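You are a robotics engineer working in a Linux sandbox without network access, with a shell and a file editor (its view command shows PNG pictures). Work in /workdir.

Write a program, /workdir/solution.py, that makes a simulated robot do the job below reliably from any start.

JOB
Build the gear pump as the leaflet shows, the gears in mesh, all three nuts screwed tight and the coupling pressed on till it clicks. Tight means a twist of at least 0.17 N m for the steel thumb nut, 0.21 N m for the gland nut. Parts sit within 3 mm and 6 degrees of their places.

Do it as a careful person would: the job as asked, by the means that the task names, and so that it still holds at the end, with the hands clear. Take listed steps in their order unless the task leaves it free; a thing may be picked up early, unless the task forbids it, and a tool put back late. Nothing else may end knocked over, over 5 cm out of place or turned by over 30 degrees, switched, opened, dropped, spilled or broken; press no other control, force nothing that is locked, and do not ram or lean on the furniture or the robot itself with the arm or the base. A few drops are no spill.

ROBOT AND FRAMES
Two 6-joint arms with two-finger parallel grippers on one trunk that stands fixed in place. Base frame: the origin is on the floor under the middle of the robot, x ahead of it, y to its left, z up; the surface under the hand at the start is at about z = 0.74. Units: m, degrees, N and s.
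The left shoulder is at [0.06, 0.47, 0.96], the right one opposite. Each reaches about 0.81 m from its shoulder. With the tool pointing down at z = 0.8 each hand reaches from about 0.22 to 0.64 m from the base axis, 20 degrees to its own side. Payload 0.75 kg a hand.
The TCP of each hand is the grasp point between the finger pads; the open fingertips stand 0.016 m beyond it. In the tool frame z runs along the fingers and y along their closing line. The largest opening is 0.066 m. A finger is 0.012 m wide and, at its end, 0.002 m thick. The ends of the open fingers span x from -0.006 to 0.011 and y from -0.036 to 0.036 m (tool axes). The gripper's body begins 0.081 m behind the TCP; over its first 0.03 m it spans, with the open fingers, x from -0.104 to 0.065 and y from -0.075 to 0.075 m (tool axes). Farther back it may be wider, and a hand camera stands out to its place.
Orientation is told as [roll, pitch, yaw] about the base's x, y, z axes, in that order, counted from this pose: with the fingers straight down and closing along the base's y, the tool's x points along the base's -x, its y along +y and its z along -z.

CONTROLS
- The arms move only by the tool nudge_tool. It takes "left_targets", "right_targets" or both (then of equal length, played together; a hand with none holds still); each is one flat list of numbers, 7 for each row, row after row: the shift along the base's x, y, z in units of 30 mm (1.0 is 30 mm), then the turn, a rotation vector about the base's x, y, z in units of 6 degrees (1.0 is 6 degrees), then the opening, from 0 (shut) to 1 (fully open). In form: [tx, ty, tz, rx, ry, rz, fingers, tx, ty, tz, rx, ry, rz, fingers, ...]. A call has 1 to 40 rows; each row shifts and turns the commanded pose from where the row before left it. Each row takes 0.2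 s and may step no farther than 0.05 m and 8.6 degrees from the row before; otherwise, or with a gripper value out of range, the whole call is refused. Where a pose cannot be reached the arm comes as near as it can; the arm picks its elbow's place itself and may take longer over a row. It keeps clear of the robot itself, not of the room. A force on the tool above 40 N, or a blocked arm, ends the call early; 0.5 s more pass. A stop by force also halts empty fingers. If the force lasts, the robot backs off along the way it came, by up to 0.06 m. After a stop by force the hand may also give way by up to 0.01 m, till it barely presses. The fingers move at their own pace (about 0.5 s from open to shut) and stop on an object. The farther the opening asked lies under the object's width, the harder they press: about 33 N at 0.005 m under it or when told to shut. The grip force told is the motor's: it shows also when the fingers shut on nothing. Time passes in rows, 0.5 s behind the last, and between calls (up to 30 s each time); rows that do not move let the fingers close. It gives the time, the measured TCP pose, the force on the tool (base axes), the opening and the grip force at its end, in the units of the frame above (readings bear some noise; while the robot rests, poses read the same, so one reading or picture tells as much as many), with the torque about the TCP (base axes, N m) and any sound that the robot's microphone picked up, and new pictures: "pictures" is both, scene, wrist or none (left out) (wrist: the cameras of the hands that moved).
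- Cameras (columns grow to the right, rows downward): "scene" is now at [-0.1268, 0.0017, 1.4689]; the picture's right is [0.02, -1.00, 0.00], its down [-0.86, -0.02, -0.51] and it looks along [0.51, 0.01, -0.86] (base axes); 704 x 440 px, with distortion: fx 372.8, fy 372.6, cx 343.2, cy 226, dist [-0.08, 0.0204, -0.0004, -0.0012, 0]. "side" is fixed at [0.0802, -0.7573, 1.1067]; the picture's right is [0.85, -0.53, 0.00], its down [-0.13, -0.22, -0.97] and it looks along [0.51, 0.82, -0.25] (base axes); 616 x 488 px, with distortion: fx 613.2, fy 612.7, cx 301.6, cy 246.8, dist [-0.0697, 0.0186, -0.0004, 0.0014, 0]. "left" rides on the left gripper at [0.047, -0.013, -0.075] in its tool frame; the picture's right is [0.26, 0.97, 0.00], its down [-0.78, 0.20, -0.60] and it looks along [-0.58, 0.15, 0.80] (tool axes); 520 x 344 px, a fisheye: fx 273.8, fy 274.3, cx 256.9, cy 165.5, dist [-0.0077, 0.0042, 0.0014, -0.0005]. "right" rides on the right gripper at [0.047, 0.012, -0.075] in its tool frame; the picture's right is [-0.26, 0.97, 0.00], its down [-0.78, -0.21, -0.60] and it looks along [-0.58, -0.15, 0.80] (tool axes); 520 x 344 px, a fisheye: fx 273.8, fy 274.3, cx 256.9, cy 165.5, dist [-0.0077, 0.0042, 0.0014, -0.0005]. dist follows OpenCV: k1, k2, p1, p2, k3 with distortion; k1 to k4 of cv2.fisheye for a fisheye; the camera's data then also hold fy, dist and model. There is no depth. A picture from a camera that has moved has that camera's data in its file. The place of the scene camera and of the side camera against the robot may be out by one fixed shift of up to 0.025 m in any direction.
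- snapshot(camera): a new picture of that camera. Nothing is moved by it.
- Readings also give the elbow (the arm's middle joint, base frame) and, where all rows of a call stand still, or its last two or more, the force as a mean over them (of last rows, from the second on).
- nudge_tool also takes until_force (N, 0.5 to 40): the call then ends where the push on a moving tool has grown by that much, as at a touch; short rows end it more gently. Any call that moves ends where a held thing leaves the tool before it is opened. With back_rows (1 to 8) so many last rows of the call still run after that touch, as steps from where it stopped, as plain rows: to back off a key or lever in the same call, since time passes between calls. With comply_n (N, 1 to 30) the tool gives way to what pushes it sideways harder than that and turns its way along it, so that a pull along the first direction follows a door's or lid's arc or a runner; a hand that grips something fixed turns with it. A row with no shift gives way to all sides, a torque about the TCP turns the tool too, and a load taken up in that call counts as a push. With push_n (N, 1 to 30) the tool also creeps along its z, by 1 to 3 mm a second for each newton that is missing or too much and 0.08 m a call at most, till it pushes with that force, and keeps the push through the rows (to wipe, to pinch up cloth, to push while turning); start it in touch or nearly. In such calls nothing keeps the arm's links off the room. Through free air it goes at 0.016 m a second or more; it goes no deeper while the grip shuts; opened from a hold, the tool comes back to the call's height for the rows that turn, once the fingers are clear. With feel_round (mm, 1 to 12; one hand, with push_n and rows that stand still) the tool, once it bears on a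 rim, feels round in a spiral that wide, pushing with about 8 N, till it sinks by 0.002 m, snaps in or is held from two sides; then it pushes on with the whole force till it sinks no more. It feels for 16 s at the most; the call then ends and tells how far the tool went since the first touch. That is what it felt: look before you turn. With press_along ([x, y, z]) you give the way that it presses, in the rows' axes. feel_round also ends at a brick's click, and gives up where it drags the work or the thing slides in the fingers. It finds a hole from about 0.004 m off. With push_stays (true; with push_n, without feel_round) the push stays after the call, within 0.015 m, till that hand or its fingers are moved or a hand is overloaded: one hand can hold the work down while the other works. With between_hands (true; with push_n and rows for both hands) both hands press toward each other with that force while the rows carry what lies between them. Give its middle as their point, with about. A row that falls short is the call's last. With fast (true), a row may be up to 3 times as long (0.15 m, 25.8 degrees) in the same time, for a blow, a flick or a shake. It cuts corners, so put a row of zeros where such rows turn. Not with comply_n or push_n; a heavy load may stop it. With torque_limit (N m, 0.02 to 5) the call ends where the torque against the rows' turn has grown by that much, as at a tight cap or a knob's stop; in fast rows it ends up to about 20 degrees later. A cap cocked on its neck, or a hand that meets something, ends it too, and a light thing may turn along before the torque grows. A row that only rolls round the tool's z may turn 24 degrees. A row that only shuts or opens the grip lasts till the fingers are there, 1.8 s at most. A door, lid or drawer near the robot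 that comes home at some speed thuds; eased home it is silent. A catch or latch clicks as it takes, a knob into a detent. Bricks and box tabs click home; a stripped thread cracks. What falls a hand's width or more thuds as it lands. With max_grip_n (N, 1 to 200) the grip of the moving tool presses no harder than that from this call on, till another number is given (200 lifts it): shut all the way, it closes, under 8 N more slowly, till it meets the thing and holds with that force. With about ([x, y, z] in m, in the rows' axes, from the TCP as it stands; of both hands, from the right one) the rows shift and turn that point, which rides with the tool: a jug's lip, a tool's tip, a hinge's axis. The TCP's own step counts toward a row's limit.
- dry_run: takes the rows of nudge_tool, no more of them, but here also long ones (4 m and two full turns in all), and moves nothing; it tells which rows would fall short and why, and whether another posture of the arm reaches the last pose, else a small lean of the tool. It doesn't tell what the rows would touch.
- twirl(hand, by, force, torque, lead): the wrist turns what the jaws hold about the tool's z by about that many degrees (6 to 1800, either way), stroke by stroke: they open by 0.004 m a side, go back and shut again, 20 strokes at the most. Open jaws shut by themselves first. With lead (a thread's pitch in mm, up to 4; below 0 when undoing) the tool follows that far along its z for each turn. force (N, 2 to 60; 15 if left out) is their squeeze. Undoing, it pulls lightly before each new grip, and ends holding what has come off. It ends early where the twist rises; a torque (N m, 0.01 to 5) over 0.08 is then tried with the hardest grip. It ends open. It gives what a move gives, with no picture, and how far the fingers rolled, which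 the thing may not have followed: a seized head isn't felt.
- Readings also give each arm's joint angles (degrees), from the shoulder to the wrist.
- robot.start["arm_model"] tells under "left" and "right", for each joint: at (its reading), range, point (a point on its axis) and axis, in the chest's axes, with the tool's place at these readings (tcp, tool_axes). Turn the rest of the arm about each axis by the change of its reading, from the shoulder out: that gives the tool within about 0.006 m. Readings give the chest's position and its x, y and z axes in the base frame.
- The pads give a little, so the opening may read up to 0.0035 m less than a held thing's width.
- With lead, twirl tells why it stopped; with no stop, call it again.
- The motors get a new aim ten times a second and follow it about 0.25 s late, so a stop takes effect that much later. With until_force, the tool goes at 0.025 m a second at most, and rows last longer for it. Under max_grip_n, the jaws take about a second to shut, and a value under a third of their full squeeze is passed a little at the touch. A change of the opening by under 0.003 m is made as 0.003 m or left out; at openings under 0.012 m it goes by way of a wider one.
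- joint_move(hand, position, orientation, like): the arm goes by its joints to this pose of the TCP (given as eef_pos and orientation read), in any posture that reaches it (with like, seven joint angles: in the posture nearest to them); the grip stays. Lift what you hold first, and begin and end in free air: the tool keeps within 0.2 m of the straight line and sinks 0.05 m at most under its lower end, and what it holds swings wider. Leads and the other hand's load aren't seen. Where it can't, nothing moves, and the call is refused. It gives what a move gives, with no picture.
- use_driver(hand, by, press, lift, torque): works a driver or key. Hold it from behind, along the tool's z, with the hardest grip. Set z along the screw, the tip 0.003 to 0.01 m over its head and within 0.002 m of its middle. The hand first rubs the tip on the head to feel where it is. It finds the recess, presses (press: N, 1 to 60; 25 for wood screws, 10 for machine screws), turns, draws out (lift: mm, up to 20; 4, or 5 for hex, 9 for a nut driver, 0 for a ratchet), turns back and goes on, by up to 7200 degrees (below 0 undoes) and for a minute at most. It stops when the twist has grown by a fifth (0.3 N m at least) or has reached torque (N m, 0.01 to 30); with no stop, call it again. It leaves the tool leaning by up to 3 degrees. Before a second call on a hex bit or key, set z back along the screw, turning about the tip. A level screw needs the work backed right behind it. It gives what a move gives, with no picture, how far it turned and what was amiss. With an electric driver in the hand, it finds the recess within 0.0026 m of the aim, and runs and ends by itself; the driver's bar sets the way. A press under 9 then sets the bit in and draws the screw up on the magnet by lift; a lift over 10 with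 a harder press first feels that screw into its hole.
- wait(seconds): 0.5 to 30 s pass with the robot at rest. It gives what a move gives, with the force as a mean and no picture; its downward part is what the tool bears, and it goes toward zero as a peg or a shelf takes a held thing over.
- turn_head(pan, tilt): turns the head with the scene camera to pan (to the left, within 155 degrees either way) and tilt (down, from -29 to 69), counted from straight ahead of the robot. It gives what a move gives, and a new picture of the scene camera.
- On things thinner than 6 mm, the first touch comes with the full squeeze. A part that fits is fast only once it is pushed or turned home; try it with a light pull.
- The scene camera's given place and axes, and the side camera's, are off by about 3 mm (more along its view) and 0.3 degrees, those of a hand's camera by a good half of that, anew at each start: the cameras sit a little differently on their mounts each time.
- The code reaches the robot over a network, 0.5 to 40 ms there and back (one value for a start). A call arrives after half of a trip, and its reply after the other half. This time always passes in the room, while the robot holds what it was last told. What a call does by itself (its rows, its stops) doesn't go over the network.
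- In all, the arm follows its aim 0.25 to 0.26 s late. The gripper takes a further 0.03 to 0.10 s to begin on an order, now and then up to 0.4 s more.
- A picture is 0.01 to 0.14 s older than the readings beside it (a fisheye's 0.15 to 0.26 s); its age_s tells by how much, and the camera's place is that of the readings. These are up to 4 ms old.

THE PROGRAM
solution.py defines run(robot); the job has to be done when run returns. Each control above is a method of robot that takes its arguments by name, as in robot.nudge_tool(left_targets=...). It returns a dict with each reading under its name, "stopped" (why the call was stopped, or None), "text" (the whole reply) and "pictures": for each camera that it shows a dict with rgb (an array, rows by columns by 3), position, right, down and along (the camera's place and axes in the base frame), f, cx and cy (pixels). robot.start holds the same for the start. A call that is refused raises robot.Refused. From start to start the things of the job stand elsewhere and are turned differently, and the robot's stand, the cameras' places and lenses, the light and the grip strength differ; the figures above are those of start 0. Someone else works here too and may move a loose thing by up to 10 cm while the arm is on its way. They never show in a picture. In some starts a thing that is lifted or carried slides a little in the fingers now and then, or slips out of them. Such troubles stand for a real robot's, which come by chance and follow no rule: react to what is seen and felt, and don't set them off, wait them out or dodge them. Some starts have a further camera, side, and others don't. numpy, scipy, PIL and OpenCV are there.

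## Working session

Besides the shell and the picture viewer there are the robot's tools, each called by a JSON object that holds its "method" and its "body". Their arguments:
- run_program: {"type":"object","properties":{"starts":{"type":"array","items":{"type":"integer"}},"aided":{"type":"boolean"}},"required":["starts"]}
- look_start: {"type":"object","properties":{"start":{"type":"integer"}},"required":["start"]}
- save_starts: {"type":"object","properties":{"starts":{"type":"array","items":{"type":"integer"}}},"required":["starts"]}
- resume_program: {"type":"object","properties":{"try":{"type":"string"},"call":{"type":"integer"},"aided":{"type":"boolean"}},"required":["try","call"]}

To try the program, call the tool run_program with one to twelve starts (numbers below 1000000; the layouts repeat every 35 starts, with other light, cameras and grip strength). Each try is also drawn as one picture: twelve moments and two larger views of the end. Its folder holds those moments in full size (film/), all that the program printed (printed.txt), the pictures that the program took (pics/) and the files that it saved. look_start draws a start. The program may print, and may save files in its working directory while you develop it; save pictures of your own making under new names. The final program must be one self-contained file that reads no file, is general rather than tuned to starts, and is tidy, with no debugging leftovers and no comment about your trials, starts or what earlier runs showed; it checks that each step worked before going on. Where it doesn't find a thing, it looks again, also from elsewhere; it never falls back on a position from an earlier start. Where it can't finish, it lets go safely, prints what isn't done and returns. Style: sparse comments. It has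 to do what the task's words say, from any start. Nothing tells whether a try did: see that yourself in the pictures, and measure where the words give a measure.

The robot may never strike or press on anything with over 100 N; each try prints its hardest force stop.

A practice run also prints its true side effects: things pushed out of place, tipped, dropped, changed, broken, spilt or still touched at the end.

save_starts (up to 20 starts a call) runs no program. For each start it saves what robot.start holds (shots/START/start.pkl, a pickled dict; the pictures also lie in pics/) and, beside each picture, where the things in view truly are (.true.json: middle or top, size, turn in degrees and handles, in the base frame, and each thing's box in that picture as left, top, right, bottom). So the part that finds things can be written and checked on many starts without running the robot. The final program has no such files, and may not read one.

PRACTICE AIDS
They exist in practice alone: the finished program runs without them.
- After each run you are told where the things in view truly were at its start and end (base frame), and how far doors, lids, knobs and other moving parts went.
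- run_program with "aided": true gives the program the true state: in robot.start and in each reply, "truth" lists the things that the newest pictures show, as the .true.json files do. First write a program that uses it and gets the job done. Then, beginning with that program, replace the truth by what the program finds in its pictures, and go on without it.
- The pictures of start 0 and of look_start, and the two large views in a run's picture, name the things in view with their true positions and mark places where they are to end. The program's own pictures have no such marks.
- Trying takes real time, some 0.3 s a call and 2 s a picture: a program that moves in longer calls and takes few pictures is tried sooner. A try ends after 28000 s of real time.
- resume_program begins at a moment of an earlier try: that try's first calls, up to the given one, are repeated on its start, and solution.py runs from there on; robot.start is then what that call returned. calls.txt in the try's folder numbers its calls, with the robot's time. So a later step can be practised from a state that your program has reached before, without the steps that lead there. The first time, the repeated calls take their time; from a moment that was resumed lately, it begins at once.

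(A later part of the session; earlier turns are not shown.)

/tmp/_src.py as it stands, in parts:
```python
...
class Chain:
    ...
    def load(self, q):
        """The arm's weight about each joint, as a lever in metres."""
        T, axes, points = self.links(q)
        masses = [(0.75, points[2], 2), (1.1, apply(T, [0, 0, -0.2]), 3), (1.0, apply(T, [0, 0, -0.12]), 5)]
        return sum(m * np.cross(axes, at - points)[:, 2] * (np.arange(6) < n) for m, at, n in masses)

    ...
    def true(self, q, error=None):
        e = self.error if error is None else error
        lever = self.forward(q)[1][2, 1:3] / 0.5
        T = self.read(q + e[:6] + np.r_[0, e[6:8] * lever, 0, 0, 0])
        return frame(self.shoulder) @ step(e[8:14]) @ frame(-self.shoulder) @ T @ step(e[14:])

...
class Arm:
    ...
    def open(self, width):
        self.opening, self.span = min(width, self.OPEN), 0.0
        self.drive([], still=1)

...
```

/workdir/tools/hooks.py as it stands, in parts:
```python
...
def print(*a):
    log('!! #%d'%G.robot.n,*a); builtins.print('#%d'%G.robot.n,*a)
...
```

```bash
cd /workdir && cat src/b_vision.py src/c_models.py src/c_survey.py
```

```text
# ---------------------------------------------------------------- pictures

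class View:
    """One picture with its lens model."""

    def __init__(self, picture):
        self.rgb = np.asarray(picture["rgb"], np.float32)
        self.focal = np.array([picture["f"], picture.get("fy", picture["f"])])
        self.centre = np.array([picture["cx"], picture["cy"]])
        self.dist = np.r_[np.asarray(picture.get("dist", []), float), np.zeros(5)]
        self.fisheye = picture.get("model") == "fisheye"
        u, _, v = np.linalg.svd(np.array([picture[k] for k in ("right", "down", "along")], float).T)
        self.pose = frame(picture["position"], u @ v)
        self.free = np.zeros(self.rgb.shape[:2], np.uint8)
        self.free[3:-3, 3:-3] = 1
        soft = np.sqrt(cv2.GaussianBlur(self.rgb, (0, 0), 0.7) + 8)
        soft *= 10 / np.percentile(soft, 75, axis=(0, 1))
        self.dx = cv2.Scharr(soft.astype(np.float32), -1, 1, 0) / 32
        self.dy = cv2.Scharr(soft.astype(np.float32), -1, 0, 1) / 32
        self.noise = float(np.median(np.abs(self.dx))) * 1.5 + 0.005

    def project(self, X):
        d = self.dist
        if self.fisheye:
            r = np.hypot(X[..., 0], X[..., 1]) + 1e-12
            a = np.arctan2(r, X[..., 2])
            xy = X[..., :2] * (a * np.polyval([*d[3::-1], 1], a * a) / r)[..., None]
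        else:
            xy = X[..., :2] / np.maximum(X[..., 2:], 1e-3)
            xy = xy + self._radial(xy)
        return xy * self.focal + self.centre

    def _radial(self, xy):
        d, x, y = self.dist, xy[..., 0], xy[..., 1]
        r2 = np.minimum(x * x + y * y, 3.0)
        k = r2 * (d[0] + r2 * (d[1] + r2 * d[4]))
        return np.stack([x * k + 2 * d[2] * x * y + d[3] * (r2 + 2 * x * x),
                         y * k + 2 * d[3] * x * y + d[2] * (r2 + 2 * y * y)], -1)

    def rays(self, uv):
        bent = (np.asarray(uv, float) - self.centre) / self.focal
        if self.fisheye:
            r = np.linalg.norm(bent, axis=-1, keepdims=True) + 1e-12
            a = r
            for _ in range(5):
                a = r / np.polyval([*self.dist[3::-1], 1], a * a)
            return np.concatenate([bent / r * np.sin(a), np.cos(a)], -1)
        xy = bent
        for _ in range(10):
            xy = bent - self._radial(xy)
        return unit(np.concatenate([xy, np.ones_like(xy[..., :1])], -1))

    def pixels(self, points):
        return self.project(apply(inv(self.pose), points))

    def on_level(self, uv, z):
        ray = self.rays(uv) @ self.pose[:3, :3].T
        return self.pose[:3, 3] + ray * (z - self.pose[2, 3]) / np.minimum(ray[..., 2:], -1e-3)

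    def sample(self, image, uv, mode=cv2.INTER_LINEAR):
        uv = np.asarray(uv, np.float32)
        flat = uv.reshape(-1, uv.shape[-2], 2) if uv.ndim > 2 else uv[None]
        out = cv2.remap(image, flat[..., 0], flat[..., 1], mode)
        return out.reshape(uv.shape[:-1] + image.shape[2:])

    def is_free(self, uv):
        return self.sample(self.free, uv, cv2.INTER_NEAREST) > 0

    def cover(self, X, margin=3):
        """Marks the picture of the convex hull of X (camera axes) as hidden."""
        i, j = np.triu_indices(len(X), 1)
        t = np.linspace(0, 1, 7)[:, None, None]
        X = (X[i] * t + X[j] * (1 - t)).reshape(-1, 3)
        hull = cv2.convexHull(np.round(self.project(X[X[:, 2] > 0])).astype(np.int32))
        cv2.fillConvexPoly(self.free, hull, 0)
        cv2.polylines(self.free, [hull], True, 0, 2 * margin)

    def contrast(self, uv, normal, sign):
        """Edge strength across normal; sign says whether the far side is brighter (0: either)."""
        g = (self.sample(self.dx, uv, cv2.INTER_CUBIC) * normal[..., :1]
             + self.sample(self.dy, uv, cv2.INTER_CUBIC) * normal[..., 1:])
        return np.where(g.sum(-1) * sign < 0, 0, np.linalg.norm(g, axis=-1)) * self.is_free(uv)


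# ---------------------------------------------------------------- shapes and their fit

def circle(x, y, r, n=40):
    a = np.arange(n) * 2 * np.pi / n
    return np.stack([x + r * np.cos(a), y + r * np.sin(a)], 1)


class Shape:
    """Edges and convex blocks of a thing, given in mm; outlines run anticlockwise."""

    def __init__(self):
        self.edges = np.zeros((0, 8))
        self.blocks = []
        self.cloud = np.zeros((0, 3))

    def line(self, points, sign=0, weight=1.0, closed=True, gap=1.0):
        points = np.asarray(points, float)
        if closed:
            points = np.vstack([points, points[:1]])
        along = np.r_[0, np.cumsum(np.linalg.norm(np.diff(points, axis=0), axis=1))]
        n = max(3, int(along[-1] / gap))
        s = (np.arange(n) + 0.5) * along[-1] / n
        k = np.searchsorted(along, s) - 1
        tangent = unit(points[k + 1] - points[k])
        at = points[k] + tangent * (s - along[k])[:, None]
        self.edges = np.vstack([self.edges, np.c_[at * MM, tangent, np.full(n, sign), np.full(n, weight)]])
        return self

    def rim(self, outline, z, sign=0, weight=1.0):
        return self.line(np.c_[outline, np.full(len(outline), z)], sign, weight)

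    def block(self, outline, z0, z1, top=1.0, foot=1.0, side=1.0):
        for z, weight in ((z1, top), (z0, foot)):
            if weight:
                self.rim(outline, z, weight=weight)
        outline = outline * MM
        run = np.roll(outline, -1, 0) - outline
        normal = unit(np.c_[run[:, 1], -run[:, 0]])
        planes = np.vstack([np.c_[normal, np.zeros(len(run)), (normal * outline).sum(1)],
                            [0, 0, 1, z1 * MM], [0, 0, -1, -z0 * MM]])
        self.blocks.append((outline, planes, z0 * MM, z1 * MM, side))
        grid = np.mgrid[tuple(slice(a, b, 4 * MM) for a, b in zip(outline.min(0), outline.max(0)))].reshape(2, -1).T
        top = grid[(grid @ normal.T < planes[:-2, 3]).all(1)]
        wall = np.vstack([p + np.outer(np.arange(0, 1, min(1, 3 * MM / np.linalg.norm(d))), d) for p, d in zip(outline, run)])
        wall = wall[::max(1, int(2 * MM * len(wall) / np.linalg.norm(run, axis=1).sum()))]
        self.cloud = np.vstack([self.cloud, np.c_[top, np.full(len(top), z1 * MM)]]
                               + [np.c_[wall, np.full(len(wall), z * MM)] for z in np.arange(z1, z0, -4.0)])
        return self

    def outline_from(self, eye):
        """All edges, with the blocks' upright silhouettes as they are seen from eye."""
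        rows = [self.edges]
        for outline, planes, z0, z1, side in self.blocks:
            facing = planes[:-2, :3] @ eye > planes[:-2, 3]
            for k in np.nonzero(facing != np.roll(facing, 1))[0] if side else ():
                z = np.arange(z0 + MM, z1 - 0.9 * MM, MM)
                rows.append(np.array([[*outline[k], h, 0, 0, 1, 0, side] for h in z]).reshape(-1, 8))
        return np.vstack(rows)

    def hides(self, eye, points):
        hidden = np.zeros(len(points), bool)
        for _, planes, *_ in self.blocks:
            start = planes[:, :3] @ eye - planes[:, 3] + 0.15 * MM
            rate = (points - eye) @ planes[:, :3].T
            t = -start / np.where(np.abs(rate) < 1e-12, 1e-12, rate)
            enter = np.where(rate < 0, t, 0).max(1)
            hidden |= enter < np.minimum(np.where(rate >= 0, t, 1).min(1), 1)
        return hidden


class Outline:
    """The visible edge points of some placed shapes, in the frame that is being fitted."""

    def __init__(self, view, T, things, screens=(), spacing=2.5):
        eye = inv(T)[:3, 3]
        rows = []
        for shape, place in things:
            e = shape.outline_from(apply(inv(place), eye))
            rows.append(np.c_[apply(place, e[:, :3]), e[:, 3:6] @ place[:3, :3].T, e[:, 6:]])
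        e = np.vstack(rows)
        X = apply(T, e[:, :3])
        uv = view.project(X)
        run = view.project(apply(T, e[:, :3] + e[:, 3:6] * MM)) - uv
        length = np.linalg.norm(run, axis=1)
        keep = view.is_free(uv) & (X[:, 2] > 0.01)
        keep &= np.diff(np.floor(np.cumsum(np.minimum(length / spacing, 1))), prepend=0) > 0
        for shape, place in [*things, *screens]:
            k = np.nonzero(keep)[0]
            keep[k] = ~shape.hides(apply(inv(place), eye), apply(inv(place), e[k, :3]))
        self.points, self.sign, self.weight = e[keep, :3], e[keep, 6], e[keep, 7]
        self.uv, self.tangent = uv[keep], unit(run[keep])
        self.normal = np.c_[-self.tangent[:, 1], self.tangent[:, 0]]

    def __len__(self):
        return len(self.points)

    def slopes(self, view, T):
        """Picture motion of each point for a small step of the frame."""
        moved = [view.project(apply(T @ step(d), self.points)) for d in np.eye(6) * 1e-5]
        return (np.stack(moved, -1) - self.uv[..., None]) / 1e-5

    def match(self, view, reach):
        """Offset along the normal to the likeliest edge within reach pixels, and its quality."""
        s = np.arange(-reach - 1, reach + 1.01, 0.5)
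        uv = self.uv[:, None] + s[:, None] * self.normal[:, None]
        g = np.mean([view.contrast(uv + t * self.tangent[:, None], self.normal[:, None], self.sign[:, None])
                     for t in (-1.0, 0.0, 1.0)], 0)
        a, b, c = g[:, :-2], g[:, 1:-1], g[:, 2:]
        quality = b * b / (b * b + (5 * view.noise) ** 2) * ((b > a) & (b >= c) & (np.minimum(a, c) > 0))
        k = (quality * b ** 0.3 * np.exp(-(s[1:-1] / reach) ** 2)).argmax(1)
        i = np.arange(len(k))
        a, b, c = a[i, k], b[i, k], c[i, k]
        return s[1:-1][k] + 0.25 * (a - c) / np.minimum(a - 2 * b + c, -1e-9), quality[i, k]

    def shifts(self, view, reach, count):
        """The picture shifts at which the outline lies best on edges."""
        s = np.arange(-reach, reach + 0.1, 1.0)
        grid = np.stack(np.meshgrid(s, s), -1).reshape(-1, 2)
        k = np.unique(np.linspace(0, len(self) - 1, 250).astype(int))
        g = view.contrast(self.uv[k, None] + grid, self.normal[k, None], self.sign[k, None])
        score = (self.weight[k] @ (g / (g + 8 * view.noise))).reshape(len(s), len(s))
        score = cv2.GaussianBlur(score, (0, 0), 0.8)
        peaks = np.nonzero((score == ndimage.maximum_filter(score, 5)).ravel())[0]
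        return grid[peaks[np.argsort(-score.ravel()[peaks])[:count]]]


class Fit:
    """A fitted pose; info is what the picture tells of it, support the share of edges found."""

    def __init__(self, pose, info=np.zeros((6, 6)), support=0.0, count=0.0, strain=0.0):
        self.pose, self.info, self.support, self.count, self.strain = pose, info, support, count, strain


def fit(view, guess, cov, things, screens=(), search=0, tries=3, reach=4.0):
    """Fits the pose (world axes) of placed shapes; cov is the doubt about guess in its own axes."""
    T0 = inv(view.pose) @ guess
    prior = np.linalg.inv(cov + np.eye(6) * 1e-12)

    def outline(T):
        back = inv(view.pose @ T)
        return Outline(view, T, things, [(shape, back @ place) for shape, place in screens])

    def settle(T):
        for r in (reach, reach, (reach + 2) / 2, 2.0, 1.5, 1.5):
            o = outline(T)
            if len(o) < 8:
                return Fit(guess)
            offset, quality = o.match(view, r)
            J = np.einsum("ni,nij->nj", o.normal, o.slopes(view, T))
            off, d = unstep(inv(T0) @ T), np.zeros(6)
            for width in (r, r / 2, r / 3, r / 3):
                w = o.weight * quality / (1 + ((offset - J @ d) / width) ** 2) ** 2
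                info = (J.T * w) @ J / 0.8 ** 2
                d = np.linalg.solve(info + prior, (J.T * w) @ offset / 0.8 ** 2 - prior @ off)
            T = T @ step(d)
        found = (o.weight * quality) @ (np.abs(offset - J @ d) < 0.8)
        return Fit(view.pose @ T, info, found / o.weight.sum(), found, (off + d) @ prior @ (off + d))

    starts = [T0]
    o = outline(T0)
    if search and len(o) >= 8:
        J = o.slopes(view, T0).reshape(-1, 6)
        gain = np.linalg.solve(J.T @ J * 10 / len(o) + prior, J.T * 10 / len(o))
        starts += [T0 @ step(gain @ np.tile(s, len(o))) for s in o.shifts(view, search, tries)]
    return max((settle(T) for T in starts), key=lambda f: f.count * f.support - 0.5 * f.strain)



# ---------------------------------------------------------------- the things, in mm

def rectangle(x0, x1, y0, y1):
    return np.array([[x0, y0], [x1, y0], [x1, y1], [x0, y1]], float)


def lozenge(extra=0.0):
    half, flat, end, radius = 28 + extra, 26.95, 54.0, 13 + extra
    d = np.array([half, flat - end])
    a = np.arctan2(d[1], d[0]) + np.arccos(radius / np.linalg.norm(d))
    t = np.linspace(a, np.pi - a, 14)
    side = np.vstack([[half, flat], np.c_[radius * np.cos(t), end + radius * np.sin(t)], [-half, flat]])
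    return np.vstack([side, -side])


BORE, DOWEL, STUD = (0.0, 12.5), (14.0, 36.0), (0.0, 54.0)
BODY_TOP, STUD_TOP, CASE_TOP, COVER_TOP = 42.0, 80.0, 58.0, 68.0
HERE = np.eye(4)


def jig_shape():
    s = Shape().block(rectangle(-51.64, 51.64, -91.59, 91.59), 1.2, 10.9, top=0.6)
    s.rim(rectangle(-48.71, -37.99, 16.28, 67.36), 10.9, -1, 0.5)
    s.block(lozenge(0.14), 10.9, BODY_TOP, foot=0, side=0.3).block(rectangle(-52, 52, -8, 8), 17, 33, 0, 0, 0)
    for b in (-1, 1):
        for a in (-1, 1):
            s.rim(circle(a * 40, b * 80, 5.11), 15.3, -1, 0.5)
        s.rim(circle(0, b * BORE[1], 7.86), BODY_TOP, 1, 1.5)
        s.rim(circle(DOWEL[0], b * DOWEL[1], 3.56), BODY_TOP, 1, 1.5)
        s.block(circle(0, b * STUD[1], 3, 24), BODY_TOP, STUD_TOP - 1.4, top=0.3, foot=0, side=0.3)
    return s


def plate_shape(height):
    s = Shape().block(lozenge(), 0, height, foot=0.5, side=0.3)
    for b in (-1, 1):
        s.rim(circle(0, b * STUD[1], 3.25), height, 1, 2).rim(circle(DOWEL[0], b * DOWEL[1], 4.0), height, 1, 2)
    return s


def case_shape():
    s, a = plate_shape(16), np.linspace(-0.45, np.pi + 0.45, 30)
    for b in (-1, 1):
        s.line(np.c_[b * 15.35 * np.cos(a), b * (BORE[1] + 15.35 * np.sin(a)), np.full(30, 16)], 0, 0.7, False)
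    return s


def cover_shape():
    s = plate_shape(9.8).block(circle(0, -BORE[1], 7.5), 9.8, 18.9, foot=0.2, side=0.2)
    return s.block(circle(0, BORE[1], 11.0), 9.8, 23.2, foot=0.2, side=0.2).rim(circle(0, BORE[1], 7.85), 23.2, 1, 0.7)


def gear_shape(length):
    s = Shape().block(circle(0, 0, 9.4, 10), 11, 26, 0, 0, 0)
    for k in range(10):
        tooth = np.array([[9.4, -1.8], [12, -1.7], [14.9, -0.3], [14.9, 0.3], [12, 1.7], [9.4, 1.8]])
        tooth = tooth @ rot(UP * k * np.pi / 5)[:2, :2].T
        s.block(tooth, 11, 26, 0, 0, 0.7)
        for z in (11, 26):
            s.line(np.c_[tooth, np.full(6, z)], 0, 0.7, False)
    s.block(circle(0, 0, 4, 24), 1, 11, 0, 0.5, 0.5)
    return s.block(circle(0, 0, 4, 24), 26, length - 1, 0, 0, 0.5).rim(circle(0, 0, 2.85), length, 0, 0.5)


JIG, CASE, COVER, DRIVE, IDLER = jig_shape(), case_shape(), cover_shape(), gear_shape(82), gear_shape(43.5)
RACK = Shape().block(rectangle(-20.2, 20.2, -105.5, 105.5), 0, 15.2, foot=0.3, side=0.3)
BUSH = Shape().block(circle(0, 0, 7.74), 1.1, 13.6).rim(circle(0, 0, 3.95), 13.5, 1, 0.3)
SEAL = Shape().block(circle(0, 0, 7.26), 0.5, 14).rim(circle(0, 0, 4.1), 14, 1, 0.7)
PIN = Shape().block(circle(0, 0, 3.9, 24), 1, 36, 0, 0.5, 1).rim(circle(0, 0, 2.6), 37, 0, 0.5)
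NUT = Shape().block(circle(0, 0, 11), 10, 19.6, 0, 0.4, 0.3).block(circle(0, 0, 7.5), 0, 10, 0, 0.4, 0.3)
NUT.rim(circle(0, 0, 10.45), 20).rim(circle(0, 0, 3.1), 19.7, 1, 1.5)
GLAND = Shape().block(circle(0, 0, 14.9), 0, 19.5, top=0).rim(circle(0, 0, 14.54), 20).rim(circle(0, 0, 4.5), 19.6, 1)
COUPLING = Shape().block(circle(0, 0, 12.2), 0, 24)
COUPLING.rim(circle(0, 0, 12.2), 14.47, -1, 0.5).rim(circle(0, 0, 12.2), 12.25, 1, 0.5)

FINGER_EDGES = [[(8.72, 2.28, 15.92), (16.08, 17.07, -20), 0.12, 0.9], [(-0.94, 0, 15.78), (8.57, 0.09, 15.83), 0.2, 0.8],
                [(-13.59, 3.4, -20), (-0.93, 0, 15.78), 0.0, 0.9]]
FINGER_HULLS = [np.array([[8.7, 0, 16], [8.7, 2.3, 16], [-0.9, 0, 16], [-0.9, 2.3, 16],
                          [22, 29, -48], [22, 5, -48], [-28, 7, -60], [-28, 30, -60]]),
                np.array([[x, y, z] for y in (5, 33)
                          for x, z in ((20, -43), (27, -45), (31, -52), (29, -60), (25, -72), (-24, -72), (-28, -55))])]


def finger_shape(width):
    s = Shape()
    for side in (-1, 1):
        for a, b, t0, t1 in FINGER_EDGES:
            ends = np.array([np.add(a, t * np.subtract(b, a)) for t in (t0, t1)])
            s.line(((ends + [0, width / MM / 2, 0]) * [1, side, 1])[::side], -1, closed=False, gap=0.5)
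    return s


def finger_hulls(width):
    return [(hull * MM + [0, width / 2, 0]) * [1, side, 1] for hull in FINGER_HULLS for side in (-1, 1)]


def box(xs, ys, zs):
    return np.array([[x, y, z] for x in xs for y in ys for z in zs]) * MM


HAND_HULLS = [box((-104, 65), (-75, 75), (-81, -150)), box((35, 60), (-25, 25), (-65, -90))]
TIP = np.array([8.7, 0.0, 16.0]) * MM


# ---------------------------------------------------------------- finding things by their colour

# Against the table: log brightness, log red over green, log blue over green; then their spreads.
TINTS = {"table": (-0.08, 0.0, 0.0, 0.25, 0.03, 0.035), "grey": (-0.2, -0.03, 0.115, 0.42, 0.04, 0.045),
         "black": (-1.55, 0.0, 0.03, 0.4, 0.13, 0.15), "green": (-0.9, -0.75, -0.3, 0.45, 0.3, 0.2),
         "orange": (-0.6, 0.7, -0.75, 0.45, 0.2, 0.3), "brass": (-0.75, 0.22, -0.62, 0.45, 0.1, 0.24),
         "blue": (-0.9, -0.55, 0.75, 0.45, 0.3, 0.3)}


class Survey:
    """A picture laid flat on the table, each place rated by its colour."""

    CELL = 1.5 * MM
    AXES = np.arange(0.18, 0.86, CELL), np.arange(-0.56, 0.6, CELL)

    def __init__(self, view):
        self.view, self.level = view, TABLE + 8 * MM
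        self.grid = np.stack(np.meshgrid(*self.AXES, indexing="ij"), -1)
        local = apply(inv(view.pose), np.dstack([self.grid, np.full(self.grid.shape[:2], self.level)]))
        self.uv = np.where(local[..., 2:] > 0.01, view.project(local), -1)
        self.seen = view.is_free(self.uv)
        rgb = np.maximum(view.sample(cv2.GaussianBlur(view.rgb, (0, 0), 0.7), self.uv), 0)
        colour = np.log(rgb + 2) @ np.array([[1 / 3, 1, 0], [1 / 3, -1, -1], [1 / 3, 0, 1]], np.float32)
        near = self.seen & (np.abs(self.grid - [0.45, 0]) < [0.2, 0.42]).all(-1)
        usual = ground = np.median(colour[near], 0) if near.any() else np.zeros(3, np.float32)
        for limit in ([0.5, 0.06, 0.06], [0.25, 0.05, 0.05], [0.15, 0.04, 0.04]):
            bare = (self.seen & (np.abs(colour - ground) < limit).all(-1)).astype(np.float32)[..., None]
            total, weight = (cv2.blur(cv2.blur(a, (31, 31)), (31, 31)) for a in (colour * bare, bare))
            ground = (total + 0.01 * usual) / (weight[..., None] + 0.01)
        odds = np.array([np.exp(-0.5 * (((colour - ground - t[:3]) / t[3:]) ** 2).sum(-1)) for t in TINTS.values()])
        self.share = dict(zip(TINTS, (odds / (odds.sum(0) + 1e-3) * self.seen).astype(np.float32)))

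    def outline(self, shape, pose, corner, size, grow=0):
        """What a placed shape covers of a patch of the flat picture."""
        mask, eye = np.zeros(size, np.uint8), self.view.pose[:3, 3]
        for ring, _, z0, z1, _ in shape.blocks:
            X = apply(pose, np.vstack([np.c_[ring, np.full(len(ring), z)] for z in (z0, z1)]))
            xy = eye[:2] + (X - eye)[:, :2] * (eye[2] - self.level) / np.maximum(eye[2] - X[:, 2:], 0.01)
            cv2.fillConvexPoly(mask, cv2.convexHull(np.int32((xy - corner)[:, ::-1] / self.CELL * 8)), 1, shift=3)
        return ndimage.binary_dilation(mask, iterations=grow) if grow else mask > 0

    def explained(self, known):
        mask = np.zeros(self.seen.shape, bool)
        for shape, pose in known:
            mask |= self.outline(shape, pose, self.grid[0, 0], mask.shape)
        return ndimage.binary_dilation(mask, iterations=2)

    def search(self, shape, tints, rests, known=(), near=None, reach=np.inf):
        """The likeliest places of a shape that lies in one of the poses rests, as (score, pose), best first."""
        taken = self.explained(known)
        like = sum(self.share[tint] for tint in tints) * ~taken
        ground = np.where(taken | ~self.seen, np.float32(1), self.share["table"])
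        middle = np.array([0.45, 0.0]) if near is None else near[:2]
        half = int((np.linalg.norm(shape.cloud, axis=1).max() + 0.02) / self.CELL)
        scores = []
        for rest in rests:
            patch = shape, shifted(rest, [*middle, TABLE]), middle - half * self.CELL, (2 * half + 1,) * 2
            inside, ring = self.outline(*patch), self.outline(*patch, 6) & ~self.outline(*patch, 3)
            filled, apart = (cv2.filter2D(a, -1, b / b.sum()) for a, b in ((like, inside), (ground, ring)))
            scores.append(filled * apart ** 3)
        best = np.max(scores, 0) * (np.linalg.norm(self.grid - middle, axis=-1) < reach)
        found = []
        for _ in range(4):
            k = np.unravel_index(best.argmax(), best.shape)
            found.append((best[k], shifted(rests[np.argmax([s[k] for s in scores])], [*self.grid[k], TABLE])))
            best *= ~self.outline(shape, found[-1][1], self.grid[0, 0], best.shape, 4)
        return found

    def board(self, known):
        """Points of the biggest thing that rises behind the work, taken as a wall that leans back a little."""
        other = self.seen & (self.share["table"] < 0.3) & (self.grid[..., 0] > 0.4) & ~self.explained(known)
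        labels, n = ndimage.label(ndimage.binary_opening(ndimage.binary_closing(other, iterations=2), iterations=5))
        region = labels == 1 + np.argmax(np.bincount(labels.ravel(), minlength=2)[1:])
        foot = np.array([self.grid[column.argmax(), k] for k, column in enumerate(region.T) if k % 4 == 0 and column.any()])
        return np.array([[x + 0.2 * z, y, TABLE + z] for x, y in foot for z in np.arange(0, 0.27, 0.01)]).reshape(-1, 3)
```

```bash
cd /workdir && cat tools/hooks.py tools/plancheck.py tools/dev.py tools/lg.sh; cat exp29.py
```

```text
# ======== dev hooks (never part of the final file)
import pickle, os, sys, io, builtins, traceback
np.set_printoptions(precision=2, suppress=True, linewidth=220)
def show(v6): return (np.asarray(v6) / np.repeat([MM, DEG], 3)).round(1)
class G: robot=None; job=None; fits=[]; npic=0; pics=True; stop=None; last={}
def log(*a):
    with open('log.txt','a') as f: builtins.print(*a,file=f)
def print(*a):
    log('!! #%d'%G.robot.n,*a); builtins.print('#%d'%G.robot.n,*a)
class Logged:
    def __init__(s, robot):
        s.r = robot; s.start = robot.start; s.Refused = robot.Refused; s.n = 0; s.last = robot.start
    def __getattr__(s, name):
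        f = getattr(s.r, name)
        def call(**k):
            try: r = f(**k)
            except s.Refused as e:
                log('   #',s.n,name,'REFUSED',e); raise
            s.n += 1; s.last = r
            extra = [l for l in r['text'].split('\n') if not l.startswith(('left_', 'right_', 'chest', 'head pan', 'time:', 'left joints', 'right joints', 'truth', 'stops so far'))]
            if r.get('stopped') or (extra and name not in ('snapshot', 'turn_head')): log('   #', s.n, name, '|', ' / '.join(extra)[:300])
            if r.get('pictures') and r.get('truth') is not None: pickle.dump((s.n,r['truth']),open('truth.pkl','ab'))
            return r
        return call
def bright(v): return (255*(v.rgb/max(120,np.percentile(v.rgb,98))).clip(0,1)**.7).astype(np.uint8)
def draw(v,items,scale=2,text=''):
    im=bright(v); im[v.free==0]=(im[v.free==0]*[.8,.8,1]).astype(np.uint8)
    im=cv2.resize(im,None,fx=scale,fy=scale,interpolation=cv2.INTER_CUBIC)
    for pose,things,screens in items:
        o=Outline(v,inv(v.pose)@pose,things,[(s,inv(pose)@p) for s,p in screens])
        if not len(o):continue
        off,q=o.match(v,1.5)
        for u,a,b in zip(o.uv,off,q):
            p=(u+.5)*scale-.5
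            cv2.circle(im,(int(p[0]*16),int(p[1]*16)),12,(0,255,0) if abs(a)<.8 and b>.4 else (255,0,0),-1,cv2.LINE_AA,4)
    cv2.putText(im,text,(3,14),0,.5,(255,255,0),1,cv2.LINE_AA)
    return im
SHAPES={k:v for k,v in globals().items() if isinstance(v,Shape)}
def shape_name(s): return next((k for k,v in SHAPES.items() if v is s),'?')
_fit=fit
def fit(view,guess,cov,things,screens=(),*a,**k):
    f=_fit(view,guess,cov,things,screens,*a,**k); G.fits.append((view,view.pose.copy(),guess,things,screens,f)); del G.fits[:-40]; return f
def shown(tag,pick=None,extra=''):
    if not G.fits: return log('   ',tag,extra)
    view,vp,guess,things,screens,f=pick or max(G.fits,key=lambda r:r[5].count*r[5].support)
    G.npic+=1; os.makedirs('dbg',exist_ok=True); now,view.pose=view.pose,vp; A=getattr(view,'arm',None)
    cv2.imwrite('dbg/%03d.jpg'%G.npic,draw(view,[(f.pose,things,screens)],text='%d #%d %s %.2f'%(G.npic,G.robot.n,tag,f.support))[...,::-1],[1,85]); view.pose=now
    pickle.dump(dict(n=G.npic,call=G.robot.n,name=tag,sum=int(view.rgb.sum(dtype=float)),pose=vp,guess=guess,found=f.pose,support=f.support,count=f.count,
       things=[(shape_name(s),p) for s,p in things],screens=[(shape_name(s),p) for s,p in screens],**(A or {})),open('views.pkl','ab'))
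    log('    fit #%d'%G.robot.n,tag,show(unstep(inv(G.fits[0][2])@f.pose)),'%.2f %d pic %d'%(f.support,f.count,G.npic),extra)
TRUE={'bush':'carbon bush','cover':'pump cover','thumb nut':'steel thumb nut','seal':'shaft seal','coupling':'shaft coupling'}
def tru(part):
    if not hasattr(part,'name') or G.robot.last.get('truth') is None: return ''
    T=[t for t in G.robot.last['truth'] if t['name']==TRUE.get(part.name,part.name)]
    if not T: return 'TRUE unseen'
    W=frame([.575,.03,.74])@inv(part.bench.jig.pose); P=W@(part.where() if part.where() is not None else part.seat)
    t=min(T,key=lambda t:np.linalg.norm(np.array(t['centre'])-P[:3,3])); mid=apply(P,[0,0,part.shape.cloud[:,2].max()/2])
    return 'TRUE at %s foot %.0f tilt %s yaw %s | mine-true %s'%(((np.array(t['centre'])-[.575,.03,0])[:2]/MM).round(0),(t['foot_top_z'][0]-.74)/MM,t['tilt'],t['yaw'],((mid-t['centre'])/MM).round(1))
def after(cls,name):
    def deco(g):
        f=cls.__dict__[name]
        def w(s,*a,**k):
            G.fits=[]; r=f(s,*a,**k); g(s,r,*a,**k); return r
        setattr(cls,name,w)
    return deco
@after(Arm,'look')
def _(s,v): v.arm=dict(lens=s.lens,width=s.width,tool=s.pose,q=s.q,side=s.side)
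@after(Bench,'see_jig')
def _(s,r,arm,view): shown('jig',G.fits[-1],'ok' if r else 'NO')
@after(Bench,'spot')
def _(s,r,view,thing,*a,**k): shown('spot '+thing.name,None,('ok ' if r else 'NO ')+tru(thing))
@after(Part,'review')
def _(s,r,view): shown('held '+s.name,G.fits[1] if G.fits[1][5].support>G.fits[0][5].support+.1 else G.fits[0],'near %.2f far %.2f lean %.1f '%(G.fits[0][5].support,G.fits[1][5].support,tilt_of(inv(s.held)@frame(R=DOWN))/DEG)+tru(s))
@after(Part,'height')
def _(s,r,*a): shown('height '+s.name,max(G.fits,key=lambda r:r[5].support*r[5].count/(r[5].count+10)),'-> %s '%(r if r is None else round(r,1))+tru(s))
@after(Bush,'height')
def _(s,r,view,*a):
    if not G.fits: G.fits=[(view,view.pose,s.seat,[(BUSH,HERE)],(),Fit(s.seat))]; shown('shade',None,'-> %s '%r+tru(s))
@after(Bench,'find_fixtures')
def _(s,r): shown('fixtures',None,'jig %s rack %s shift %s'%(show(unstep(s.jig.pose)),show(unstep(s.rack.pose)),s.eye_shift/MM))
@after(Bench,'survey')
def _(s,r,sight,parts):
    for p in parts: log('    survey #%d'%G.robot.n,p.name,None if p.pose is None else show(unstep(p.pose))[[0,1,5]],tru(p))
@after(Job,'see_rack')
def _(s,r): log('    rack',show(unstep(inv(s.bench.jig.pose)@s.bench.rack.pose)),'teeth',[round(wrap(yaw_of(p.pose),36*DEG)/DEG,1) for p in s.todo if isinstance(p,Gear)])
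@after(Arm,'shut')
def _(s,r,span): pass
G.mouth=None
def before(cls,name):
    def deco(g):
        f=cls.__dict__[name]
        def w(s,*a,**k): g(s,*a,**k); return f(s,*a,**k)
        setattr(cls,name,w)
    return deco
@after(Mouth,'__init__')
def _(s,r,*a): G.mouth=s
@before(Part,'take')
def _(s,arm,heading,lean,*a): log('  take #%d'%G.robot.n,s.name,arm.side,'heading %.0f lean %.0f'%(heading/DEG,lean/DEG),'put',s.heading and round(s.heading/DEG),show(unstep(s.pose))[[0,1,5]])
@before(Part,'note_grip')
def _(s):
    A=s.carrier; log('  shut #%d'%G.robot.n,((A.pose[:3,3]-s.grasp(s.pose,heading_of(A.pose),tilt_of(A.pose@frame(R=DOWN)))[:3,3])/MM).round(1),'w %.1f'%(A.width/MM),A.reply[A.side+'_grasp_force'])
for _n in('relay','put_down','insert','release','set_aside'):
    before(Part,_n)(lambda s,*a,_n=_n,**k:log('  %s #%d'%(_n,G.robot.n),s.name))
@before(Plate,'drag')
def _(s,grasp,way): log('  drag',s.name,grasp,show(unstep(s.pose))[[0,1,5]],'->',show(unstep(way[-1]))[[0,1,5]])
@after(Nut,'sweep')
def _(s,r): log('  sweep',r/DEG)
@after(Bench,'refresh')
def _(s,r): pass
_drive=Arm.drive
def drive(s,aims,still=0,**o):
    try: _drive(s,aims,still,**o)
    finally:
        m,h=s.band(s.q); f=sys._getframe(1); names=[]
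        while f and len(names)<9: names.append(f.f_code.co_name); f=f.f_back
        by=[n for n in names if n not in('w','track','follow','drive','<lambda>')]
        pickle.dump(dict(n=G.robot.n,side=s.side,t=s.reply['time'],aim=s.aim,q=s.q,m=m,h=h,F=s.force,M=s.reply[s.side+'_moment'],pose=s.pose,rows=len(aims),w=s.width,stop=s.reply['stopped'],by='/'.join(by[:2]),weight=s.weight),open('drive.pkl','ab'))
        M=G.mouth
        if len(aims) and M is not None and M.part.held is not None and M.arm is s and M.miss()[2]<35 and np.abs(M.miss()[:2]).max()<20:
            log('      #%d %-14s'%(G.robot.n,'/'.join(by[:2])),M.miss().round(1),(rotvec(M.part.where()[:3,:3]@M.place[:3,:3].T)@M.axes.T/DEG).round(1),'F',s.force.round(0))
        elif len(aims) and by[0]=='finish' and s.span:
            p=G.job.todo[0]; log('      #%d stroke t%.0f'%(G.robot.n,s.reply['time']),((apply(s.pose,TIP)-p.seat[:3,3])/MM).round(1),'h %.1f'%(heading_of(s.pose)/DEG),'F',s.force.round(0),'M',s.reply[s.side+'_moment'],'w %.1f'%(s.width/MM))
Arm.drive=drive
def persistent(o):
    if isinstance(o,Logged): return 'robot'
    if isinstance(o,Shape): return 'S'+shape_name(o)
    if isinstance(o,type) and globals().get(o.__name__) is o and o.__name__ not in('Rotation',): return 'C'+o.__name__
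    if isinstance(o,dict) and 'stopped' in o and 'text' in o or o is G.robot.start: return 'reply'
class Saver(pickle.Pickler):
    def persistent_id(s,o): return persistent(o)
    def reducer_override(s,o):
        if persistent(type(o)): return blank,(type(o),),o.__dict__
        return NotImplemented
import copyreg
blank=copyreg.__newobj__
class Loader(pickle.Unpickler):
    def persistent_load(s,k): return G.robot if k=='robot' else G.robot.start if k=='reply' else globals()[k[1:]]
def save_state(name):
    os.makedirs('states',exist_ok=True)
    with open('states/%04d_%s.pkl'%(G.robot.n,name.replace(' ','_')),'wb') as f: Saver(f,4).dump((G.robot.n,G.npic,G.job))
class Enough(Exception): pass
@before(Part,'mount')
def _(s):
    log('STEP',s.name,'#%d t%.0f'%(G.robot.n,G.robot.last['time'])); G.mouth=None
    if G.job.todo[0] is s: save_state(s.name)
    if G.stop==s.name: raise Trouble('dev stop')
_init=Job.__init__
def init(s,robot):
    G.job=s
    if 'BLOB' not in globals(): return _init(s,robot)
    import base64,zlib
    jobs=[Loader(io.BytesIO(zlib.decompress(base64.b64decode(b)))).load() for b in BLOB]
    robot.n,G.npic,job=min(jobs,key=lambda j:sum(np.abs(a.q/DEG-np.delete(robot.start[a.side+'_joint angles'],2)).sum() for a in(j[2].bench.left,j[2].bench.right)))
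    s.__dict__.update(job.__dict__)
    for a in(s.bench.left,s.bench.right): a.note(robot.start); a.lost=True
Job.__init__=init
_run=run
def run(robot):
    G.robot=Logged(robot)
    try: _run(G.robot)
    except Exception: log(traceback.format_exc()); raise
    log('END #%d t%.0f'%(G.robot.n,G.robot.last['time']))
import sys;sys.path.insert(0,'/workdir/tools')
import dev,time,json,pickle
g=dev.load_src();globals().update({k:v for k,v in g.items() if not k.startswith('__')})
np.set_printoptions(precision=2,suppress=True,linewidth=220)
TRUE={'bush':'carbon bush','cover':'pump cover','thumb nut':'steel thumb nut','seal':'shaft seal','coupling':'shaft coupling'}
class R:
    Refused=KeyError
def one(n,move=0,verbose=False):
    r=R();r.start=pickle.load(open(f'/workdir/shots/{n}/start.pkl','rb'));T=json.load(open(f'/workdir/shots/{n}/pics/000_scene.true.json'))['things']
    job=Job(r);B=job.bench;B.jig.pose=upright([.575,.03,.74]);B.rack.pose=upright([.585,.2845,.74])
    class S:
        def board(s,k):return np.array([[.665+.2*z,y,TABLE+z] for y in np.arange(-.02,.36,.006) for z in np.arange(0,.27,.01)])
    B.find_fixtures=lambda:S();B.survey=B.calibrate=B.refresh=lambda *a:None;job.see_rack=lambda:None
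    job.prepare();T=list(T);out=[]
    for p in job.todo:
        t=next((t for t in T if t['name']==TRUE.get(p.name,p.name)),None)
        if p.loose:
            if t is None:print(n,'no truth',p.name);return
            T.remove(t);p.pose=upright([*t['centre'][:2],.74],(t['yaw']+90)*DEG)
        elif isinstance(p,Gear):p.pose=p.pose@upright([0,0,0],-7*DEG)
    while job.todo:
        p=job.todo[0];t0=time.time();job.share_out(p);s=p.name[:5]
        try:
            if isinstance(p,Plate):
                if not p.liftable(p.pose,B.cloud(p)):
                    gr,w=p.way_in();s+=' drag%d,%d g%d'%(np.linalg.norm(w[-1][:3,3]-p.pose[:3,3])/MM,(yaw_of(w[-1])-yaw_of(p.pose))/DEG,gr[1])
                p.pose=p.seat;p.finish()
            else:
                if isinstance(p,IdlerGear):p.seat=upright(p.seat[:3,3],(n*7%36)*DEG)
                if p.plan(p.pose)[0]==np.inf and p.loose:
                    def take(arm,h,lean):p.carrier=arm
                    def put(spot,h,lean):p.pose=upright([*spot,TABLE])
                    p.take,p.lift,p.put_down=take,lambda:None,put;p.relay();s+=' relay %s %s'%(p.carrier.side[0],p.pose[:2,3])
                c,lean,h1,h2=p.plan(p.pose)
                s+=' %.1f'%c+(' l%d t%d p%d'%(round(lean/DEG),h1/DEG,h2/DEG) if c<np.inf and verbose else '')
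                if isinstance(p,Nut):p.lean=lean;s+=' sw%s'%(p.sweep()/DEG).round() if verbose else ''
                p.pose=p.seat;Part.finish(p)
        except Trouble as e:s+=' FAIL %s'%e;p.pose=p.seat;p.loose=False
        dt=time.time()-t0
        out.append(s+(' [%.0fs]'%dt if dt>4 else ''));job.todo.pop(0)
    print(n,' | '.join(out),flush=True)
for n in sys.argv[1:]:one(int(n),verbose=len(sys.argv)<5)
import sys,pickle,glob,json,os
sys.path.insert(0,'/workdir/tools')
def load_src(pattern='[a-y]_*.py'):
    g={}
    code=''.join(open(f).read() for f in sorted(glob.glob('/workdir/src/'+pattern)))
    open('/tmp/_src.py','w').write(code)
    exec(compile(code,'/tmp/_src.py','exec'),g);return g
globals().update({k:v for k,v in load_src().items() if not k.startswith('__')})
from PIL import Image
np.set_printoptions(precision=2,suppress=True,linewidth=200)
def bright(v): return (255*(v.rgb/max(120,np.percentile(v.rgb,98))).clip(0,1)**.7).astype(np.uint8)
def draw(v,items,scale=2,crop=None,mask=True,text=''):
    im=bright(v)
    if mask: im[v.free==0]=(im[v.free==0]*[.8,.8,1]).astype(np.uint8)
    x0,y0,x1,y1=crop or (0,0,im.shape[1],im.shape[0])
    im=cv2.resize(im[y0:y1,x0:x1],None,fx=scale,fy=scale,interpolation=cv2.INTER_CUBIC)
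    for it in items:
        pose,things=it[:2];screens=it[2] if len(it)>2 else ()
        T=inv(v.pose)@pose;o=Outline(v,T,things,[(s,inv(pose)@p) for s,p in screens])
        if not len(o):continue
        off,q=o.match(v,1.5)
        for u,a,b in zip(o.uv,off,q):
            c=(0,255,0) if abs(a)<.8 and b>.4 else (255,0,0)
            p=((u-[x0,y0])+.5)*scale-.5
            cv2.circle(im,(int(p[0]*16),int(p[1]*16)),int(8*max(1,scale*.5)),c,-1,cv2.LINE_AA,4)
    cv2.putText(im,text,(3,14),0,.5,(255,255,0),1,cv2.LINE_AA)
    return im
def sheet(ims,cols,out='/workdir/pics/m.png'):
    h=max(i.shape[0] for i in ims);w=max(i.shape[1] for i in ims);rows=(len(ims)+cols-1)//cols
    M=np.zeros((rows*h,cols*w,3),np.uint8)
    for k,i in enumerate(ims):M[k//cols*h:k//cols*h+i.shape[0],k%cols*w:k%cols*w+i.shape[1]]=i
    Image.fromarray(M).save(out)
def show(v6): return np.asarray(v6)/np.repeat([MM,DEG],3)
def views(run):
    ims={}
    for f in glob.glob(f'/workdir/runs/{run}/pics/*.png'):
        rgb=np.array(Image.open(f).convert('RGB'));ims[int(rgb.sum(dtype=float))]=f
    out=[];fh=open(f'/workdir/runs/{run}/views.pkl','rb')
    while True:
        try:m=pickle.load(fh)
        except EOFError:break
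        f=ims.get(m['sum'])
        if f is None:continue
        def make(f=f,m=m):
            p=json.load(open(f[:-4]+'.json'));p['rgb']=np.array(Image.open(f).convert('RGB'));v=View(p);v.pose=m['pose']
            if 'lens' in m:
                for hull in finger_hulls(m['width']):v.cover(apply(inv(m['lens']),hull))
            return v
        m['view']=make;m['file']=f;out.append(m)
    return out
def stream(f):
    out=[];fh=open(f,'rb')
    while True:
        try:out.append(pickle.load(fh))
        except EOFError:return out
#!/bin/sh
# lg.sh RUN FROM TO : the log between two call numbers, shortened
awk -v a="$2" -v b="${3:-99999}" '{ if (match($0,/#[0-9]+/)) n=substr($0,RSTART+1,RLENGTH-1)+0; if (n>=a && n<=b) print }' runs/$1/log.txt | sed -e 's/  */ /g' -e 's/\[ /[/g' -e 's/\. / /g' -e 's/\.\]/]/g' -e 's/mine-true/d/' -e 's/TRUE at/T/' | cut -c1-200
G.pics=False
def build(s):
    s.prepare(); B=s.bench; p=s.todo[4]; A=p.arm
    C=[(45,2.5,0),(45,2.5,4),(45,2.5,7),(45,6,0),(45,6,3),(45,6,5.5),(48,4,6),(48,8,3),(45,2.5,-4),(42,5,4),(45,9,2)]
    np.random.default_rng(int(B.jig.pose[0,3]*1e6)).shuffle(C)
    for lean,z,dx in C:
        try:
            p.lean_at,p.grip=lean*DEG,z
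            view=B.overlook(A,p.pose[:3,3]); p.doubt=4; B.spot(view,p); y0=yaw_of(p.pose); P0=p.pose
            p.take_by(((dx,-46),0)); W=p.where(); rel=apply(inv(W)@A.pose,TIP)/MM; w=A.width/MM
            A.carry(p.weight,apply(p.held,UP*.008)); A.rise(.02); A.rise(.03,.015)
            out=[]
            for k in range(2):
                v=A.look(); pv=frame(np.array([0,-46,10])*MM); g=p.where()@pv
                f=best_fit(_fit(v,g@step(np.r_[0,0,0,np.array([-2.6,-8.9,-4.3])*t*DEG]),spread(1.5,1,1.5,3,4,2),[(CASE,inv(pv))],(),8,3) for t in(-.7,0,.5,1,1.5))
                out.append('%s %.2f'%(show(unstep(inv(g)@f.pose)),f.support))
                if k==0: A.line(turned(A.pose,A.chain.shoulder,UP*.06),.03); A.line(turned(A.pose,A.chain.shoulder,UP*-.06),.03)
            log('TRIAL',lean,z,dx,'tip',rel.round(1),'w %.1f'%w,'yaw on shut %.1f'%((yaw_of(W)-y0)/DEG),out,tru(p)[:50])
            p.held=inv(A.pose)@f.pose@inv(pv); place=upright([*P0[:2,3],TABLE],y0)
            A.line(shifted(place,UP*.012)@inv(p.held)); A.descend(shifted(place,UP*-.003)@inv(p.held),pace=.003)
            p.release(upright([*p.where()[:2,3],TABLE],yaw_of(p.where())),12)
        except Trouble as t:
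            log('TRIAL',lean,z,dx,'trouble',t)
            if p.held is not None: p.release(None,12)
            if p.pose is None: B.seek(p)
Job.build=build
```

```bash
cd /workdir && python3 - <<'E'
import json,numpy as np
rows={}
for n in range(35):
    T=json.load(open(f'shots/{n}/pics/000_scene.true.json'))['things']
    for t in T: rows.setdefault(t['name'],[]).append([*t['centre'][:2],t.get('yaw',0),*t['foot_top_z']])
for k,v in rows.items():
    v=np.array(v); print(k,len(v),'x',v[:,0].min(),v[:,0].max(),'y',v[:,1].min(),v[:,1].max(),'yaw',v[:,2].min(),v[:,2].max(),'z',np.median(v[:,3:],0))
E
```

```text
dowel pin 70 x 0.585 0.585 y 0.202 0.25 yaw -90.0 -90.0 z [0.742 0.779]
carbon bush 70 x 0.357 0.62 y 0.06 0.267 yaw -130.0 -51.0 z [0.74  0.754]
gear case 35 x 0.491 0.531 y -0.233 -0.11 yaw -105.0 -76.0 z [0.74  0.756]
drive gear 35 x 0.585 0.585 y 0.364 0.364 yaw -79.0 -79.0 z [0.744 0.826]
idler gear 35 x 0.585 0.585 y 0.304 0.304 yaw -79.0 -79.0 z [0.744 0.787]
pump cover 35 x 0.61 0.688 y -0.232 -0.089 yaw -131.0 -67.0 z [0.74  0.764]
shaft seal 35 x 0.372 0.54 y 0.183 0.35 yaw -129.0 -53.0 z [0.74  0.754]
steel thumb nut 70 x 0.293 0.56 y -0.26 -0.001 yaw -129.0 -52.0 z [0.74 0.76]
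gland nut 35 x 0.294 0.544 y -0.32 -0.114 yaw -129.0 -57.0 z [0.74 0.76]
shaft coupling 35 x 0.357 0.555 y 0.229 0.413 yaw -122.0 -57.0 z [0.74  0.764]
```

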